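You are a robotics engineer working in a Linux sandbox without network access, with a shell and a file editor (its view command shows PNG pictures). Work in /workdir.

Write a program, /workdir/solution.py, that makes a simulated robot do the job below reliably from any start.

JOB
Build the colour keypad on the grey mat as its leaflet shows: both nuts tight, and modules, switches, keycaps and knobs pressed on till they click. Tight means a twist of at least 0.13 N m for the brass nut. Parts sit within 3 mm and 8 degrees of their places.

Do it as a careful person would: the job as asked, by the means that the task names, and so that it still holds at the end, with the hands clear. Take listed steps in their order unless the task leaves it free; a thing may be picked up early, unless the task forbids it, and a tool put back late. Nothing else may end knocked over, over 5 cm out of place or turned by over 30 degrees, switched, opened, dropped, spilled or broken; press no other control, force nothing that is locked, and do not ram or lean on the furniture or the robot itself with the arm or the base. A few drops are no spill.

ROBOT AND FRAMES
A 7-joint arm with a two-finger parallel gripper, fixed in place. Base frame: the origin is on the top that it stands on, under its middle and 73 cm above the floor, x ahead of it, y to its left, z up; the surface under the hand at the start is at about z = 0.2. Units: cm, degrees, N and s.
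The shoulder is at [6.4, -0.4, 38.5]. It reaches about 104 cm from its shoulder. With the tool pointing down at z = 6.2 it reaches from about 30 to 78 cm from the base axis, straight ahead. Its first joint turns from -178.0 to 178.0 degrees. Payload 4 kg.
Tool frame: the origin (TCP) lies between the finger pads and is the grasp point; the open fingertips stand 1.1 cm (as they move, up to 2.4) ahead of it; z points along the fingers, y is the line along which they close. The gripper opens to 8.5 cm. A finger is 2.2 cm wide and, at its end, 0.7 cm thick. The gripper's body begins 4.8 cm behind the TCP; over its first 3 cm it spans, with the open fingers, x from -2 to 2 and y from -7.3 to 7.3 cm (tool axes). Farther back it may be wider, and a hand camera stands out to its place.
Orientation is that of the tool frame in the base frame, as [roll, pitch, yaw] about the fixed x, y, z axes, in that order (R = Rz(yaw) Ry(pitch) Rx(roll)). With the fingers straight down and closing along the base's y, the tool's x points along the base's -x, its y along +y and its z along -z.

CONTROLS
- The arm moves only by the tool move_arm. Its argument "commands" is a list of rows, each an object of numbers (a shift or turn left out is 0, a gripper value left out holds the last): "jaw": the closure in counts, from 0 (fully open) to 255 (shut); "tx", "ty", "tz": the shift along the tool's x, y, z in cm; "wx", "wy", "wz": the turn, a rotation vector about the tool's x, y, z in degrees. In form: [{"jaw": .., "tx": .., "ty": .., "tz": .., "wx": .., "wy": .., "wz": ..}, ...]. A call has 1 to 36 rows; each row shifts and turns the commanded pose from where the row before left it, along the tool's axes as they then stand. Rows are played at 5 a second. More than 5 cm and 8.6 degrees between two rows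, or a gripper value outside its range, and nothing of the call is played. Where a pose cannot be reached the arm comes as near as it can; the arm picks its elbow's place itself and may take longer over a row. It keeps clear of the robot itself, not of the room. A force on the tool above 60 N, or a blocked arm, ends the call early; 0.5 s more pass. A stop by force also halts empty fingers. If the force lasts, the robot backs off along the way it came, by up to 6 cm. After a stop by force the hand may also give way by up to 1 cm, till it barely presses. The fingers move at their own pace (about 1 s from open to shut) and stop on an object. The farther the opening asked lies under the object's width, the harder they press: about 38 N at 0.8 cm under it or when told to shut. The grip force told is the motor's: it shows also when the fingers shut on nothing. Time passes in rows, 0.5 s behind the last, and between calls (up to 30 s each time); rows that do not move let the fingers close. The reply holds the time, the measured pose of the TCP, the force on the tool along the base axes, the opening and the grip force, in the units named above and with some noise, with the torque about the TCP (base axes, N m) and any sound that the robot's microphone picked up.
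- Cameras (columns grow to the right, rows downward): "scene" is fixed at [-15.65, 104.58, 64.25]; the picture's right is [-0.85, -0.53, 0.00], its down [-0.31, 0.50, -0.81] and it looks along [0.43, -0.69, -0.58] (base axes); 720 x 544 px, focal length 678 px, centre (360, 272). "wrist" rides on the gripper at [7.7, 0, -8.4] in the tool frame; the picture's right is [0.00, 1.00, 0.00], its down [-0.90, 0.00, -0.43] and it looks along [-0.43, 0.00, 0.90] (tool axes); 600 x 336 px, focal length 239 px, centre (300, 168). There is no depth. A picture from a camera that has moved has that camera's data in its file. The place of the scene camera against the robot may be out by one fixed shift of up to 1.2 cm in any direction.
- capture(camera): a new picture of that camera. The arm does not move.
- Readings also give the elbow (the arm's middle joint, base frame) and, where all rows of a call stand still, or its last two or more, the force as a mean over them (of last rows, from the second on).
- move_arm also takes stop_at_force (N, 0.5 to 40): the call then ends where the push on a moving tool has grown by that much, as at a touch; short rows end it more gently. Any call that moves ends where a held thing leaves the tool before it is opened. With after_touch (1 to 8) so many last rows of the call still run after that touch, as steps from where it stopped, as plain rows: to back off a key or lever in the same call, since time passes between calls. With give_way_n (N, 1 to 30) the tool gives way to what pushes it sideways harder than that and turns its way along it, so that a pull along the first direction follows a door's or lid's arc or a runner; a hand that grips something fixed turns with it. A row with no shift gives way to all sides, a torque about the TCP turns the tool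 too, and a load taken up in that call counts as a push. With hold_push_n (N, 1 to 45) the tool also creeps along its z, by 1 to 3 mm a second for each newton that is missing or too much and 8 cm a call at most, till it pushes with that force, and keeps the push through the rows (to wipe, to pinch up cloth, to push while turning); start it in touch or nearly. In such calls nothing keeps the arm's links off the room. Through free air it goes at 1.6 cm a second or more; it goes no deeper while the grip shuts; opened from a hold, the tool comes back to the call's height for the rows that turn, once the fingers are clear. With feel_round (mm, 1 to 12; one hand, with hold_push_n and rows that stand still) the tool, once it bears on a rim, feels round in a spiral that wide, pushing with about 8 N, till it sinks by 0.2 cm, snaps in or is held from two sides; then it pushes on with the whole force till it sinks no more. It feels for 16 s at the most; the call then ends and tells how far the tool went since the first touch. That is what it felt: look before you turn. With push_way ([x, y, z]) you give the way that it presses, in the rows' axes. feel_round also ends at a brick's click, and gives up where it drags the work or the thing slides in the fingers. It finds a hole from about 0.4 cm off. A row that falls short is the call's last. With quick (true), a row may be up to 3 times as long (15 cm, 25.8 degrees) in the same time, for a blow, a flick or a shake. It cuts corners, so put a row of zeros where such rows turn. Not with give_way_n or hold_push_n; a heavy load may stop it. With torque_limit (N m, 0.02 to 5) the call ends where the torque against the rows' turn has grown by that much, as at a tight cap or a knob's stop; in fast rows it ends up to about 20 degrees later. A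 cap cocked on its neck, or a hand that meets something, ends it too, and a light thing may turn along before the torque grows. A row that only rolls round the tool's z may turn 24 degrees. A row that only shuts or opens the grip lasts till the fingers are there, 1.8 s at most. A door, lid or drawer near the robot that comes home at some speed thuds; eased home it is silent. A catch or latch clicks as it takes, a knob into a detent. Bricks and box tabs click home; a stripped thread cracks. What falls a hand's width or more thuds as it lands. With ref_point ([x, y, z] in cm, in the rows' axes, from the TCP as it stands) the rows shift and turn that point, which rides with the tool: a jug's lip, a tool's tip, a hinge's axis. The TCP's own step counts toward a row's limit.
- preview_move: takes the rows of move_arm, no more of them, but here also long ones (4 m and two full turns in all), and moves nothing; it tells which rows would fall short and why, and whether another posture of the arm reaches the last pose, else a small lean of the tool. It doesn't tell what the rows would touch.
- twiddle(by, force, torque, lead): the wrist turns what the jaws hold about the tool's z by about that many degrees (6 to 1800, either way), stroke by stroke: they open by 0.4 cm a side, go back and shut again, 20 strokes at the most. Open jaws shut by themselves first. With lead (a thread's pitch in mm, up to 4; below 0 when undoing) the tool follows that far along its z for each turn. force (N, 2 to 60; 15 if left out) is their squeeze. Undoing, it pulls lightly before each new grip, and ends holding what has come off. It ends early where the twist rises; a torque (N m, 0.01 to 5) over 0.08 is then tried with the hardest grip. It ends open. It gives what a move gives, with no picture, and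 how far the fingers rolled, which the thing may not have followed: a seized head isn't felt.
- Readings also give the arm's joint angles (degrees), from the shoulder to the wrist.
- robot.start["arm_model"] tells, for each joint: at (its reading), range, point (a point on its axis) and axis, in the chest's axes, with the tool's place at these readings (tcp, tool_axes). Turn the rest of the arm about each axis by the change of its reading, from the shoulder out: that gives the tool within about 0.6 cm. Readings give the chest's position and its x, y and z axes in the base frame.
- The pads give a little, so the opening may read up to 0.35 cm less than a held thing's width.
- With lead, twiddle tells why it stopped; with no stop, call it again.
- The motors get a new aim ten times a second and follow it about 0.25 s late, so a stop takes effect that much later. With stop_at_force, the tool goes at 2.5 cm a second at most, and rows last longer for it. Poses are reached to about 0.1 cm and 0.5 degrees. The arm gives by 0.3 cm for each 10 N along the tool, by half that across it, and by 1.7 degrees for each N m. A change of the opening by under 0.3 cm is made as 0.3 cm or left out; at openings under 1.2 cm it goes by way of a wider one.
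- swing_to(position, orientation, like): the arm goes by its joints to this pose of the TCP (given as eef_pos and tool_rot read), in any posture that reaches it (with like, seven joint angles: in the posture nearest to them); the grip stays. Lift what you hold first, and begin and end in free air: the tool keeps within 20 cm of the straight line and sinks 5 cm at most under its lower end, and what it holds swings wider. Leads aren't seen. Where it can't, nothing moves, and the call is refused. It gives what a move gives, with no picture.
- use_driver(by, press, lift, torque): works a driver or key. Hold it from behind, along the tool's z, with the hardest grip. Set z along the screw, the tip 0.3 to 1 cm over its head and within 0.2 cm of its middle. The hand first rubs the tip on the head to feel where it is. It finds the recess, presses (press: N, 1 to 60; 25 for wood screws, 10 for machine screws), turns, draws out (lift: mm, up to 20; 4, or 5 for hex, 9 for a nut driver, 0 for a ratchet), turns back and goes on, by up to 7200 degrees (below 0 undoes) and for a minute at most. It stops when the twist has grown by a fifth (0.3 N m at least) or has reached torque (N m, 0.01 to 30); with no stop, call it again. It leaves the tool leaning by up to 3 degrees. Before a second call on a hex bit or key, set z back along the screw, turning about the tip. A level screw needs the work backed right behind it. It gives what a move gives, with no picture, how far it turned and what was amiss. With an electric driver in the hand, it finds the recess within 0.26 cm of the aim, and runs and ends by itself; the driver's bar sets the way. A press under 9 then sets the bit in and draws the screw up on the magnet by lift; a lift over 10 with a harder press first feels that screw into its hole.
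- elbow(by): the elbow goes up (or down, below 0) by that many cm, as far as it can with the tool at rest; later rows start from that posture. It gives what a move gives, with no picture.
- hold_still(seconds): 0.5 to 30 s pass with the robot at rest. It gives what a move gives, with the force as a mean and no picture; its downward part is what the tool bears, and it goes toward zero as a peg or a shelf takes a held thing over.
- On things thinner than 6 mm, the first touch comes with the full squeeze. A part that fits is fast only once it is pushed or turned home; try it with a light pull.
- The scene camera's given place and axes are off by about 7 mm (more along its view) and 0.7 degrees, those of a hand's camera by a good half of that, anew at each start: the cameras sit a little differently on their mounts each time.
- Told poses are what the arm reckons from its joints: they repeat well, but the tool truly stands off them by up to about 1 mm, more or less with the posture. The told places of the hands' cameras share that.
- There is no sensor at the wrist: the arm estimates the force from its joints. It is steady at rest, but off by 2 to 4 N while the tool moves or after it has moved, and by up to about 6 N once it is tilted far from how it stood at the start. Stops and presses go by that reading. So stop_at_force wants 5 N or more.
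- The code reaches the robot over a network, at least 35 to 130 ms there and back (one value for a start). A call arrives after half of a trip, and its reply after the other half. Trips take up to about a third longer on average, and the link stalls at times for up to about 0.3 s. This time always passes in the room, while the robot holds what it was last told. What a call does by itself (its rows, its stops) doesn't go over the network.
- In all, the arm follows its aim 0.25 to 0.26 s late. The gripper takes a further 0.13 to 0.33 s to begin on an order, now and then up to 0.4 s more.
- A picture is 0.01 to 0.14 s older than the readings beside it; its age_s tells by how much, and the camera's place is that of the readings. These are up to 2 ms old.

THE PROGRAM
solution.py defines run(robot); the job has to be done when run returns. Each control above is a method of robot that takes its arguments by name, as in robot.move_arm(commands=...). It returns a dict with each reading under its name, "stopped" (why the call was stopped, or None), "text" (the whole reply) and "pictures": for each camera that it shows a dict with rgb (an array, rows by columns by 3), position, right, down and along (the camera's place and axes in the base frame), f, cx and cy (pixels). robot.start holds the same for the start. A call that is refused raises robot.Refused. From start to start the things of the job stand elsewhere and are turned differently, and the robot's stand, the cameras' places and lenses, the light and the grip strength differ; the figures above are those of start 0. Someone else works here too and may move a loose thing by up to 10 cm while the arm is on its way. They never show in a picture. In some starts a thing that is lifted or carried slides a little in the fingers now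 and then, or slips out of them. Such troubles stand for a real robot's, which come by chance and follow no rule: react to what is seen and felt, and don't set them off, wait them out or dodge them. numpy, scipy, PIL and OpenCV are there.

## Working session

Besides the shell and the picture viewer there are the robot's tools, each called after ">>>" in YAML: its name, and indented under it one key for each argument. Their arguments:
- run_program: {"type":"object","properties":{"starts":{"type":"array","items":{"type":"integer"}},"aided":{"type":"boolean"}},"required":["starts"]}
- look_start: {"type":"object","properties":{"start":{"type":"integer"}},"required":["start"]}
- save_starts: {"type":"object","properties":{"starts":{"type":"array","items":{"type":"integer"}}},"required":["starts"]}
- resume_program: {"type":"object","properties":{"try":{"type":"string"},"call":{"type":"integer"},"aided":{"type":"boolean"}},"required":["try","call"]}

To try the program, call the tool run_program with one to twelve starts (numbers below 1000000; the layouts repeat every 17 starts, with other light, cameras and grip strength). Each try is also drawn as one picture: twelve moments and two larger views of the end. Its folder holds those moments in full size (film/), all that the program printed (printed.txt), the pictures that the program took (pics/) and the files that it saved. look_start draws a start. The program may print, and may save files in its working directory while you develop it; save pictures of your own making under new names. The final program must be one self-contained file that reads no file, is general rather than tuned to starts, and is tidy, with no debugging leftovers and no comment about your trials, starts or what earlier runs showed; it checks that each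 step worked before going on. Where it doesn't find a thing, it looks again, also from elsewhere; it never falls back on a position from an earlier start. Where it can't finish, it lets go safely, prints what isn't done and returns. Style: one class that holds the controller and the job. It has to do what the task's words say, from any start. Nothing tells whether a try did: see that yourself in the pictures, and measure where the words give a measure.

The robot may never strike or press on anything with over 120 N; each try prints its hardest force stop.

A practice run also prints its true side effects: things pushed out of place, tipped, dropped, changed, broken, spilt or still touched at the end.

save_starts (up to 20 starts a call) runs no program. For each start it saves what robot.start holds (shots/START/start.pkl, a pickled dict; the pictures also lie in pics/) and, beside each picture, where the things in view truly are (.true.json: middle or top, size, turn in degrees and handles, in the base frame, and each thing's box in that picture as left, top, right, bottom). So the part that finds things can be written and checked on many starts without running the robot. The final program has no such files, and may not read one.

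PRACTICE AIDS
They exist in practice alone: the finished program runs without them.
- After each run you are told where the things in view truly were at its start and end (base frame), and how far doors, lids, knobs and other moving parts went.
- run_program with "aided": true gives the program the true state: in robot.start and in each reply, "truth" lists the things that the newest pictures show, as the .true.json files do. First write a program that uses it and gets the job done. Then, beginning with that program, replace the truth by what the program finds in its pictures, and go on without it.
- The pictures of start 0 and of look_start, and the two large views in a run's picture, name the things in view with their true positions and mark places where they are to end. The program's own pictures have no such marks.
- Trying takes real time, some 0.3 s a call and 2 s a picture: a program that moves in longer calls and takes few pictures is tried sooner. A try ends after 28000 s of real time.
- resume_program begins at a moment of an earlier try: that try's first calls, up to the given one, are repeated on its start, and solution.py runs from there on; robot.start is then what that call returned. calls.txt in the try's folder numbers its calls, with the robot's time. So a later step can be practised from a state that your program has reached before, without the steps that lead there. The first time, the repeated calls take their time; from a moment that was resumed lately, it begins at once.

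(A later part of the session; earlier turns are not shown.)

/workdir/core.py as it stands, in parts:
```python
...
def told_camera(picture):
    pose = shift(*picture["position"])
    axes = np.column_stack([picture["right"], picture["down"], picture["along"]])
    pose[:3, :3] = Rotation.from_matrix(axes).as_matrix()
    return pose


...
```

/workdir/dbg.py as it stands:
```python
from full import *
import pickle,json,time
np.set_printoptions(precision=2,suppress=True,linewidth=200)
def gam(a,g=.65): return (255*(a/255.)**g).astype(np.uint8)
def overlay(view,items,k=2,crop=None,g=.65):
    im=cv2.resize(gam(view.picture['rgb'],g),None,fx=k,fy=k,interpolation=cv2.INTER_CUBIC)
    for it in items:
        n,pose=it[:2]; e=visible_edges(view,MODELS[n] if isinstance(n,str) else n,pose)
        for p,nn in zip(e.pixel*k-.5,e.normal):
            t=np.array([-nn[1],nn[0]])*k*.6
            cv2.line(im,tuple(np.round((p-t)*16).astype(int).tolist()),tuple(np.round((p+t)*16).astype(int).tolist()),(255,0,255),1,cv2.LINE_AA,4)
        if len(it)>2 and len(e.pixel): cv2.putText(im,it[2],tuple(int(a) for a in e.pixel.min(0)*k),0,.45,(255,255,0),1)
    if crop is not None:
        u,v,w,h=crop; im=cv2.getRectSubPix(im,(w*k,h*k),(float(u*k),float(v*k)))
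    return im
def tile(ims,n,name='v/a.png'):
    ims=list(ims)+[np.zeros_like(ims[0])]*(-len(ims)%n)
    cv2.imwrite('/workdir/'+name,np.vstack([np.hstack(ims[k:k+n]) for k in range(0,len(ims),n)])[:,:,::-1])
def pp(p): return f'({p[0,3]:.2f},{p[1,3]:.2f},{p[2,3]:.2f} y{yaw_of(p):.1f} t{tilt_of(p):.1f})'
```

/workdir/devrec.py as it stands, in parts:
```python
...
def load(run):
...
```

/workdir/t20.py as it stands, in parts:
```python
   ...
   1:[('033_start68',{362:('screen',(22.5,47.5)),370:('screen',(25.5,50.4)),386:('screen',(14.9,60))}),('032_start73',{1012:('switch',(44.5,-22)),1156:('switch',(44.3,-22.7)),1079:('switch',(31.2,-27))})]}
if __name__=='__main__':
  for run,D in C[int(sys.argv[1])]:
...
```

>>> run_program:
  starts: [83,96,97,98]

```text
start 83: the program ran to its end; ended at 1796 s after 771 calls; force stops 0; side effects: none; picture: runs/036_start83/film.png
truly, at the start (base frame, cm): keypad base middle [10.0, 40.9, 1.8], turned 25.0 degrees; keypad board middle [27.1, 43.0, 2.4], turned -90.0 degrees; switch plate middle [36.4, 43.0, 1.4], turned -90.0 degrees; brass nut middle [18.3, 67.7, 0.9], turned -28.0 degrees; brass nut middle [21.1, 56.6, 0.9], turned -36.0 degrees; radio module middle [11.7, 66.9, 0.9], turned 96.0 degrees; screen module middle [15.5, 61.3, 0.9], turned -107.0 degrees; key switch middle [15.4, 54.3, 1.1], turned 61.0 degrees; key switch middle [26.2, 65.7, 1.1], turned 133.0 degrees; key switch middle [38.4, 62.4, 1.1], turned -157.0 degrees; key switch middle [38.2, 58.3, 1.1], turned -172.0 degrees; key switch middle [33.1, 68.6, 1.1], turned -69.0 degrees; key switch middle [11.7, 54.8, 1.1], turned 83.0 degrees; red keycap middle [17.2, 20.4, 0.8], turned -13.0 degrees; green keycap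 middle [34.8, 21.4, 0.8], turned 91.0 degrees; blue keycap middle [14.0, 25.3, 0.8], turned -155.0 degrees
truly, at the end (base frame, cm): keypad base middle [17.6, 42.0, 1.9], turned 90.0 degrees; keypad board middle [17.6, 42.0, 2.9], turned -90.0 degrees; switch plate middle [17.7, 42.0, 2.5], turned -90.0 degrees; brass nut middle [17.6, 31.2, 3.4], turned -49.0 degrees; brass nut middle [17.6, 52.8, 3.4], turned -66.0 degrees; radio module middle [17.6, 49.5, 2.9], turned -90.0 degrees; screen module middle [17.6, 46.1, 2.9], turned -90.0 degrees; key switch middle [19.2, 42.8, 3.1], turned 90.0 degrees; key switch middle [19.2, 40.0, 3.1], turned -180.0 degrees; key switch middle [16.1, 42.8, 3.1], turned -90.0 degrees; key switch middle [16.1, 40.0, 3.1], turned 180.0 degrees; key switch middle [16.1, 37.2, 3.1], turned -90.0 degrees; key switch middle [19.2, 37.2, 3.1], turned 0.0 degrees; red keycap middle [19.2, 42.8, 4.1], turned 0.0 degrees; green keycap middle [19.2, 40.0, 4.1], turned 180.0 degrees; blue keycap middle [19.2, 37.2, 4.1], turned -180.0 degrees
Stopped: the knob could not be taken. Not done: knob, knob.

start 96: the program ran to its end; ended at 31 s after 18 calls; force stops 0; side effects: none; picture: runs/036_start96/film.png
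truly, at the start (base frame, cm): keypad base middle [33.6, -14.8, 1.8], turned 39.0 degrees; keypad board middle [33.0, -32.1, 2.4], turned 180.0 degrees; switch plate middle [33.0, -41.4, 1.4], turned 180.0 degrees; brass nut middle [50.3, -14.7, 0.8], turned 51.0 degrees; brass nut middle [54.1, -35.6, 0.9], turned -7.0 degrees; radio module middle [57.8, -14.9, 0.9], turned -56.0 degrees; screen module middle [59.0, -33.0, 0.9], turned 59.0 degrees; key switch middle [52.3, -40.3, 1.1], turned -42.0 degrees; key switch middle [54.1, -31.7, 1.1], turned 42.0 degrees; key switch middle [47.3, -41.6, 1.1], turned 102.0 degrees; key switch middle [18.3, -33.8, 1.1], turned 14.0 degrees; key switch middle [50.0, -34.4, 1.1], turned -170.0 degrees; key switch middle [48.8, -24.2, 1.1], turned 114.0 degrees; red keycap middle [6.5, -26.9, 0.8], turned 162.0 degrees; green keycap middle [9.2, -22.1, 0.8], turned -31.0 degrees; blue keycap middle [9.2, -44.9, 0.8], turned 175.0 degrees
truly, at the end (base frame, cm): keypad base middle [33.6, -14.8, 1.8], turned 39.0 degrees; keypad board middle [33.0, -32.1, 2.4], turned 180.0 degrees; switch plate middle [33.0, -41.4, 1.4], turned 180.0 degrees; brass nut middle [50.3, -14.7, 0.8], turned 51.0 degrees; brass nut middle [54.1, -35.6, 0.9], turned -7.0 degrees; radio module middle [57.8, -14.9, 0.9], turned -56.0 degrees; screen module middle [59.0, -33.0, 0.9], turned 59.0 degrees; key switch middle [52.3, -40.3, 1.1], turned -42.0 degrees; key switch middle [54.1, -31.7, 1.1], turned 42.0 degrees; key switch middle [47.3, -41.6, 1.1], turned 102.0 degrees; key switch middle [18.3, -33.8, 1.1], turned 14.0 degrees; key switch middle [50.0, -34.4, 1.1], turned -170.0 degrees; key switch middle [48.8, -24.2, 1.1], turned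 114.0 degrees; red keycap middle [6.5, -26.9, 0.8], turned 162.0 degrees; green keycap middle [9.2, -22.1, 0.8], turned -31.0 degrees; blue keycap middle [9.2, -44.9, 0.8], turned 175.0 degrees
Stopped: the grey mat was not found. Not done: base, board, plate, nut, nut, radio, screen, switch, switch, switch, switch, switch, switch, red, green, blue, yellow, white, purple, knob, knob.

start 97: the program ran to its end; ended at 1250 s after 564 calls; force stops 0; side effects: none; picture: runs/036_start97/film.png
truly, at the start (base frame, cm): keypad base middle [21.5, 37.1, 1.9], turned -92.0 degrees; keypad board middle [30.6, 39.3, 2.4], turned 89.0 degrees; switch plate middle [41.4, 38.0, 1.4], turned -90.0 degrees; brass nut middle [26.0, 59.4, 0.9], turned -117.0 degrees; brass nut middle [14.6, 40.8, 0.8], turned 4.0 degrees; radio module middle [21.7, 55.0, 0.9], turned 3.0 degrees; screen module middle [31.8, 59.9, 0.9], turned -96.0 degrees; key switch middle [41.5, 58.3, 1.1], turned 20.0 degrees; key switch middle [31.5, 54.8, 1.1], turned 60.0 degrees; key switch middle [43.5, 62.0, 1.1], turned -1.0 degrees; key switch middle [18.3, 54.1, 1.1], turned -97.0 degrees; key switch middle [18.1, 64.0, 1.1], turned 72.0 degrees; key switch middle [39.1, 62.6, 1.1], turned 135.0 degrees; red keycap middle [29.4, 15.5, 0.8], turned 111.0 degrees; green keycap middle [15.5, 11.3, 0.8], turned 49.0 degrees; blue keycap middle [42.2, 15.6, 0.8], turned -51.0 degrees
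truly, at the end (base frame, cm): keypad base middle [22.0, 39.0, 1.9], turned -90.0 degrees; keypad board middle [22.0, 39.0, 2.9], turned -90.0 degrees; switch plate middle [22.1, 39.0, 2.5], turned -90.0 degrees; brass nut middle [22.0, 49.8, 3.4], turned -155.0 degrees; brass nut middle [22.1, 28.2, 3.4], turned -19.0 degrees; radio module middle [22.0, 46.5, 2.9], turned -89.0 degrees; screen module middle [22.0, 43.1, 2.9], turned -90.0 degrees; red keycap middle [23.6, 39.8, 4.1], turned -179.0 degrees; green keycap middle [23.6, 37.0, 4.1], turned -179.0 degrees; blue keycap middle [23.6, 34.2, 4.1], turned 1.0 degrees; yellow keycap middle [20.5, 39.8, 4.1], turned -180.0 degrees; white keycap middle [20.5, 37.0, 4.1], turned -180.0 degrees; purple keycap middle [20.5, 34.2, 4.1], turned 91.0 degrees; black knob middle [20.5, 31.1, 3.8], turned 10.0 degrees; black knob middle [23.6, 31.1, 3.8], turned -76.0 degrees; keypad leaflet middle [58.7, 34.8, 13.3], turned -91.0 degrees

start 98: the program ran to its end; ended at 1335 s after 562 calls; force stops 0; side effects: none; picture: runs/036_start98/film.png
truly, at the start (base frame, cm): keypad base middle [38.3, 8.4, 1.9], turned -135.0 degrees; keypad board middle [46.0, 0.6, 2.4], turned -135.0 degrees; switch plate middle [52.0, -5.8, 1.4], turned -138.0 degrees; brass nut middle [55.1, 17.2, 0.9], turned -109.0 degrees; brass nut middle [51.7, 21.7, 0.9], turned 62.0 degrees; radio module middle [57.3, 23.7, 0.9], turned 145.0 degrees; screen module middle [60.4, 9.1, 0.9], turned 5.0 degrees; key switch middle [70.8, 7.7, 1.1], turned 98.0 degrees; key switch middle [31.9, 11.0, 1.0], turned -18.0 degrees; key switch middle [48.3, 24.7, 1.1], turned -58.0 degrees; key switch middle [57.6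, 13.6, 1.1], turned 149.0 degrees; key switch middle [65.5, 11.5, 1.1], turned -177.0 degrees; key switch middle [66.1, 2.4, 1.1], turned -132.0 degrees; red keycap middle [21.5, -6.2, 0.8], turned -76.0 degrees; green keycap middle [34.4, -3.5, 0.8], turned -129.0 degrees; blue keycap middle [37.2, -12.6, 0.8], turned -6.0 degrees
truly, at the end (base frame, cm): keypad base middle [45.4, 12.6, 1.9], turned -135.0 degrees; keypad board middle [45.3, 12.6, 2.9], turned -135.0 degrees; switch plate middle [45.3, 12.5, 2.5], turned -135.0 degrees; brass nut middle [53.0, 20.2, 3.4], turned -170.0 degrees; brass nut middle [37.7, 5.0, 3.4], turned 64.0 degrees; radio module middle [50.7, 17.9, 2.9], turned -136.0 degrees; screen module middle [48.2, 15.5, 2.9], turned 45.0 degrees; key switch middle [44.8, 14.2, 3.1], turned 135.0 degrees; key switch middle [45.0, 10.0, 3.1], turned -45.0 degrees; key switch middle [47.0, 12.0, 3.1], turned 135.0 degrees; red keycap middle [47.0, 12.0, 4.1], turned -46.0 degrees; green keycap middle [45.0, 10.0, 4.1], turned -45.0 degrees; blue keycap middle [43.0, 8.1, 4.1], turned 45.0 degrees; yellow keycap middle [44.8, 14.2, 4.1], turned 45.0 degrees; white keycap middle [42.8, 12.2, 4.1], turned 45.0 degrees; purple keycap middle [40.8, 10.3, 4.1], turned -135.0 degrees
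```

```bash
cd /workdir && cut -c1-170 runs/036_start96/calls.txt | head -24; ls runs/036_start96/pics | tr '\n' ' '; echo; sed -n '520,640p' runs/036_start83/calls.txt | cut -c1-60 | awk '{printf "%s | ", $0}' | cut -c1-3000; python3 - <<'E'
import cv2,glob,numpy as np
F=sorted(glob.glob('/workdir/runs/036_start96/pics/*_wrist.png'))
ims=[cv2.resize(cv2.imread(f),(450,252)) for f in F]+[cv2.resize(cv2.imread('/workdir/runs/036_start96/pics/000_scene.png'),(450,252))]
ims+=[ims[0]*0]*(-len(ims)%3)
cv2.imwrite('/workdir/v/a.png',np.vstack([np.hstack(ims[k:k+3]) for k in range(0,len(ims),3)]))
E
```

```text
1 4.5 s swing_to
2 8.0 s move_arm
3 8.1 s capture
4 8.2 s capture
5 15.4 s swing_to
6 15.5 s capture
7 17.7 s swing_to
8 17.8 s capture
9 20.8 s swing_to
10 20.9 s capture
11 24.4 s swing_to
12 24.5 s capture
13 27.6 s swing_to
14 27.7 s capture
15 31.1 s move_arm
16 31.2 s capture
17 31.3 s capture
000_scene.json 000_scene.png 000_wrist.json 000_wrist.png 004_wrist.json 004_wrist.png 005_wrist.json 005_wrist.png 008_wrist.json 008_wrist.png 010_wrist.json 010_wrist.png 013_wrist.json 013_wrist.png 015_wrist.json 015_wrist.png 018_wrist.json 018_wrist.png 021_wrist.json 021_wrist.png 022_wrist.json 022_wrist.png 
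520 1275.1 s move_arm | 521 1276.9 s move_arm | 522 1278.8 s move_arm | 523 1278.9 s capture | 524 1289.2 s move_arm | 525 1292.6 s swing_to | 526 1295.2 s move_arm | 527 1295.4 s capture | 528 1297.7 s move_arm | 529 1299.9 s move_arm | 530 1300.0 s capture | 531 1302.3 s move_arm | 532 1303.3 s move_arm | 533 1306.7 s swing_to | 534 1309.0 s move_arm | 535 1309.1 s capture | 536 1313.2 s move_arm | 537 1315.0 s move_arm | 538 1316.2 s swing_to | 539 1316.3 s capture | 540 1318.7 s move_arm | 541 1320.3 s move_arm | 542 1321.2 s move_arm | 543 1322.2 s move_arm | 544 1325.5 s move_arm | 545 1325.6 s capture | 546 1327.6 s move_arm | 547 1329.5 s move_arm | 548 1331.3 s move_arm | 549 1331.5 s capture | 550 1342.3 s move_arm | 551 1345.7 s swing_to | 552 1348.4 s move_arm | 553 1348.5 s capture | 554 1350.8 s move_arm | 555 1353.0 s move_arm | 556 1353.1 s capture | 557 1355.4 s move_arm | 558 1356.4 s move_arm | 559 1359.8 s swing_to | 560 1362.0 s move_arm | 561 1362.2 s capture | 562 1366.3 s move_arm | 563 1368.4 s move_arm | 564 1369.5 s swing_to | 565 1369.7 s capture | 566 1372.0 s move_arm | 567 1373.6 s move_arm | 568 1374.4 s move_arm | 569 1375.6 s move_arm | 570 1378.4 s move_arm | 571 1378.6 s capture | 572 1380.6 s move_arm | 573 1382.5 s move_arm | 574 1384.3 s move_arm | 575 1384.5 s capture | 576 1395.5 s move_arm | 577 1398.9 s swing_to | 578 1401.6 s move_arm | 579 1401.7 s capture | 580 1404.2 s move_arm | 581 1406.4 s move_arm | 582 1406.5 s capture | 583 1408.9 s move_arm | 584 1409.9 s move_arm | 585 1413.3 s swing_to | 586 1415.5 s move_arm | 587 1415.6 s capture | 588 1419.8 s move_arm | 589 1421.8 s move_arm | 590 1423.0 s swing_to | 591 1423.1 s capture | 592 1425.6 s move_arm | 593 1427.3 s move_arm | 594 1428.2 s move_arm | 595 1429.2 s move_arm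 | 596 1431.3 s move_arm | 597 1432.9 s move_arm | 598 1433.0 s capture | 599 1435.1 s move_arm | 600 1437.0 s move_arm | 601 1438.9 s move_arm | 602 1439.0 s capture | 603 1450.9 s move_arm | 604 1454.3 s swing_to | 605 1457.0 s move_arm | 606 1457.1 s capture | 607 1459.4 s move_arm | 608 1461.6 s move_arm | 609 1461.7 s capture | 610 1464.0 s move_arm | 611 1465.0 s move_arm | 612 1468.4 s swing_to | 613 1470.6 s move_arm | 614 1470.8 s capture | 615 1475.1 s move_arm | 616 1477.2 s move_arm | 617 1478.3 s swing_to | 618 1478.4 s capture | 619 1481.5 s move_arm | 620 1483.1 s move_arm | 621 1484.0 s move_arm | 622 1485.2 s move_arm | 623 1488.0 s move_arm | 624 1488.1 s capture | 625 1490.2 s move_arm | 626 1492.1 s move_arm | 627 1494.0 s move_arm | 628 1494.2 s capture | 629 1505.4 s move_arm | 630 1508.8 s swing_to | 631 1511.5 s move_arm | 632 1511.6 s capture | 633 1513.9 s move_arm | 634 1516.1 s move_arm | 635 1516.2 s capture | 636 1518.5 s move_arm | 637 1519.5 s move_arm | 638 1522.9 s swing_to | 639 1525.2 s move_arm | 640 1525.3 s capture | 
```

View /workdir/v/a.png

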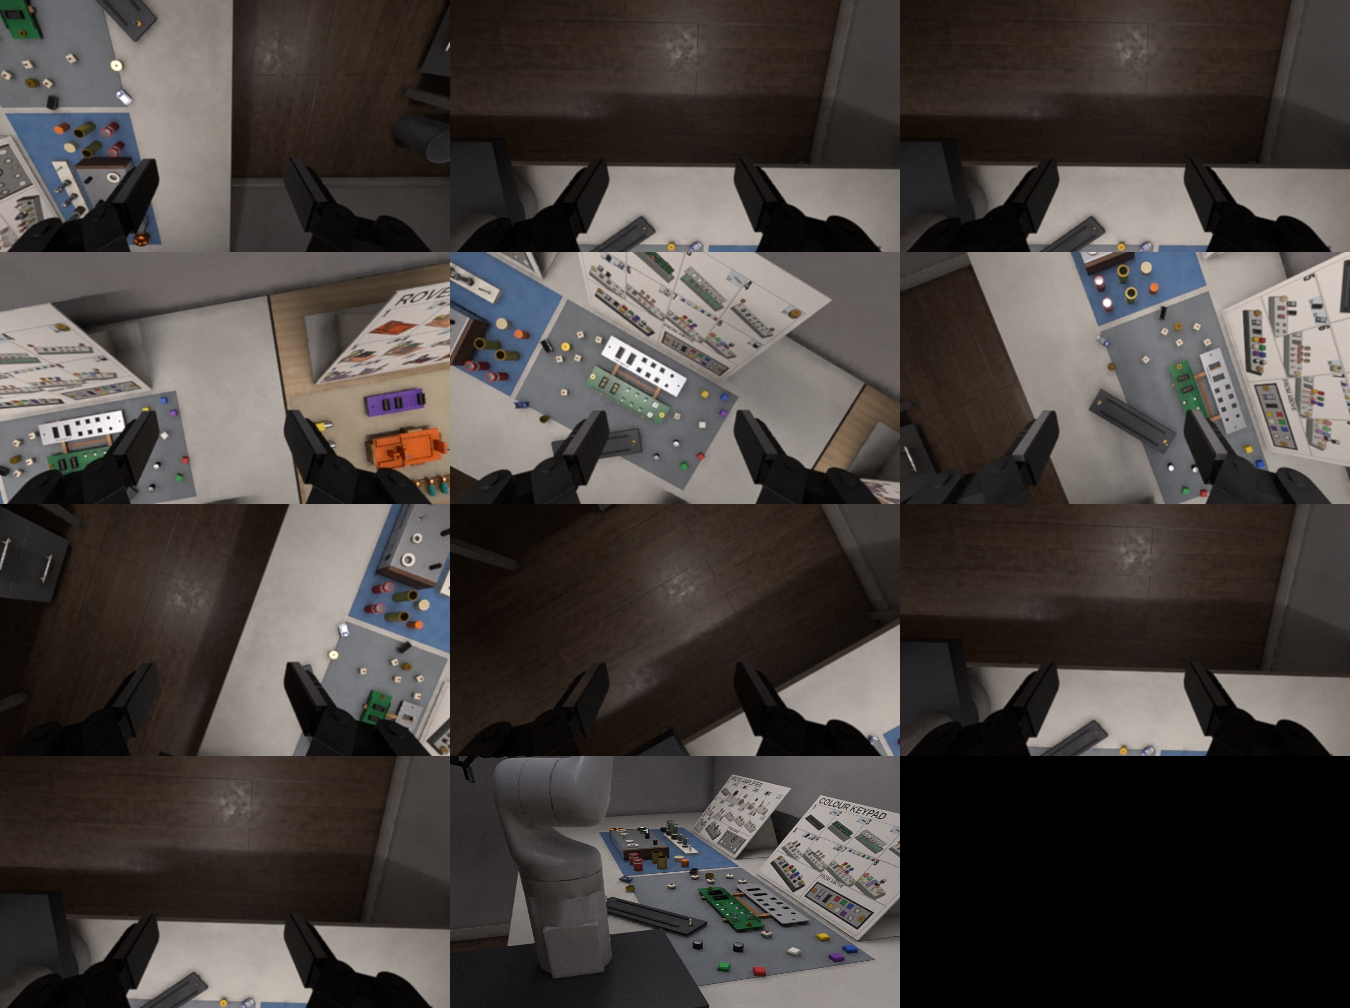

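View /workdir/runs/036_start83/film.png

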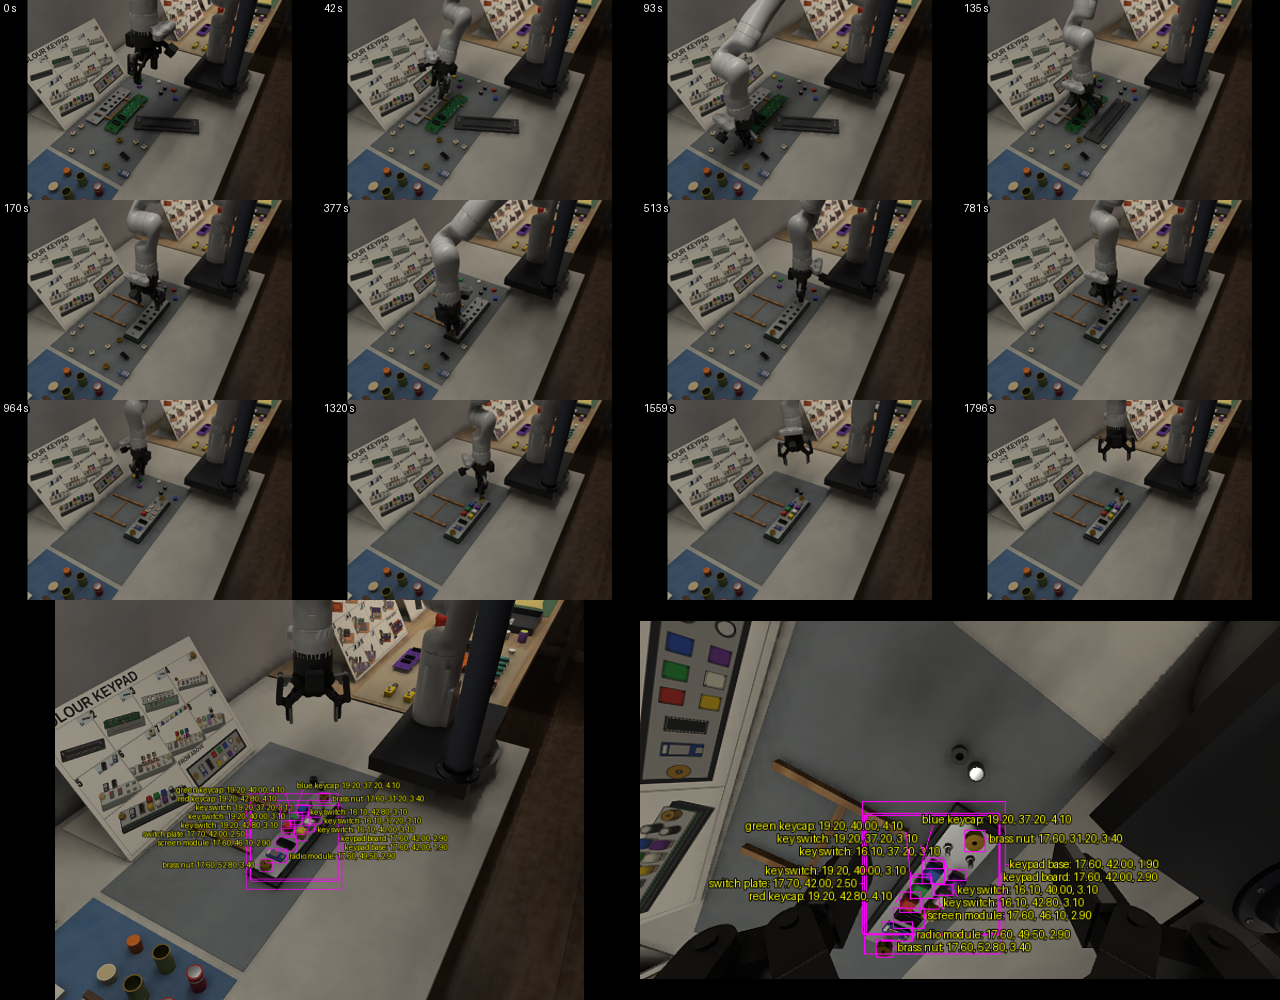

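```bash
cd /workdir && cat > t21.py <<'E'
from dbg import *
import glob
def pic(f):
    j=json.load(open(f[:-4]+'.json')); j['rgb']=cv2.imread(f)[:,:,::-1].copy(); return j
if __name__=='__main__':
    F=sorted(glob.glob('runs/036_start83/pics/*_wrist.png'),key=lambda s:int(s.split('/')[-1].split('_')[0]))
    caps=[int(l.split()[0]) for l in open('runs/036_start83/calls.txt') if 'capture' in l]
    print(len(F),len(caps)); ims=[]
    for n,f in zip(caps,F[1:]):
        if 462<=n<=566:
            p=pic(f); print(n,np.round(p['position'],1),np.round(p['along'],2),end=';')
            im=cv2.resize(gam(p['rgb'])[20:316,100:500],(320,237)); cv2.putText(im,str(n),(5,20),0,.7,(255,255,0),2); ims.append(im)
    tile(ims,5)
E
python3 t21.py; echo; sed -n '455,520p' runs/036_start83/calls.txt | awk '{printf "%s %s %s|", $1,$2,substr($4,1,4)}'; cat runs/036_start96/pics/000_scene.json | head -c 400
```

```text
148 147
466 [23.2 27.9 23.7] [-0.3  -0.11 -0.95];470 [23.2 28.1 23.7] [ 0.04 -0.32 -0.95];473 [17.  26.7 16.9] [ 0.41 -0.12 -0.9 ];478 [28.1 30.5 16.9] [-0.25 -0.35 -0.9 ];483 [28.  18.6 16.9] [-0.24  0.35 -0.9 ];487 [26.2 31.2 17. ] [-0.27 -0.34 -0.9 ];493 [23.2 28.  23.8] [-0.3  -0.11 -0.95];497 [23.2 28.2 23.7] [ 0.04 -0.32 -0.95];501 [17.  26.7 16.9] [ 0.41 -0.12 -0.9 ];504 [28.2 30.5 16.9] [-0.25 -0.35 -0.9 ];509 [27.9 18.6 16.9] [-0.24  0.36 -0.9 ];513 [25.5 31.7 17.1] [-0.23 -0.37 -0.9 ];519 [23.3 27.9 23.7] [-0.3  -0.11 -0.95];523 [23.2 28.2 23.7] [ 0.04 -0.32 -0.95];527 [17.  26.7 16.9] [ 0.41 -0.12 -0.9 ];530 [28.2 30.4 16.9] [-0.25 -0.35 -0.9 ];535 [27.9 18.6 16.9] [-0.24  0.35 -0.9 ];539 [26.1 31.3 17. ] [-0.26 -0.35 -0.9 ];545 [23.2 27.9 23.7] [-0.3  -0.11 -0.95];549 [23.3 28.2 23.7] [ 0.04 -0.32 -0.95];553 [16.9 26.6 16.9] [ 0.41 -0.11 -0.9 ];556 [28.2 30.4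 16.9] [-0.25 -0.35 -0.9 ];561 [27.9 18.6 16.9] [-0.24  0.35 -0.9 ];565 [25.5 31.7 17.1] [-0.23 -0.36 -0.9 ];
455 1152.3 move|456 1154.5 move|457 1155.4 swin|458 1155.5 capt|459 1157.8 move|460 1159.4 move|461 1160.2 move|462 1161.3 move|463 1162.3 move|464 1165.3 swin|465 1168.1 move|466 1168.2 capt|467 1170.3 move|468 1172.2 move|469 1174.0 move|470 1174.1 capt|471 1183.3 move|472 1186.0 move|473 1186.2 capt|474 1187.3 move|475 1190.6 swin|476 1192.9 move|477 1195.1 move|478 1195.3 capt|479 1197.6 move|480 1198.6 move|481 1202.2 swin|482 1204.4 move|483 1204.5 capt|484 1208.6 move|485 1210.4 move|486 1211.5 swin|487 1211.6 capt|488 1213.7 move|489 1215.3 move|490 1216.2 move|491 1217.2 move|492 1219.9 move|493 1220.0 capt|494 1222.1 move|495 1223.9 move|496 1225.8 move|497 1225.9 capt|498 1235.9 move|499 1239.3 swin|500 1242.0 move|501 1242.1 capt|502 1244.3 move|503 1246.6 move|504 1246.7 capt|505 1249.0 move|506 1250.0 move|507 1253.4 swin|508 1255.7 move|509 1255.8 capt|510 1260.1 move|511 1262.1 move|512 1263.2 swin|513 1263.4 capt|514 1266.5 move|515 1268.1 move|516 1269.0 move|517 1270.0 move|518 1272.8 move|519 1273.0 capt|520 1275.1 move|{"position": [-42.72, 0.71, 47.17], "right": [-0.2692, -0.9631, 0.0], "down": [-0.3964, 0.1108, -0.9114], "along": [0.8778, -0.2453, -0.4115], "f": 710.9, "cx": 360.0, "cy": 272.0, "age_s": 0.038}
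```

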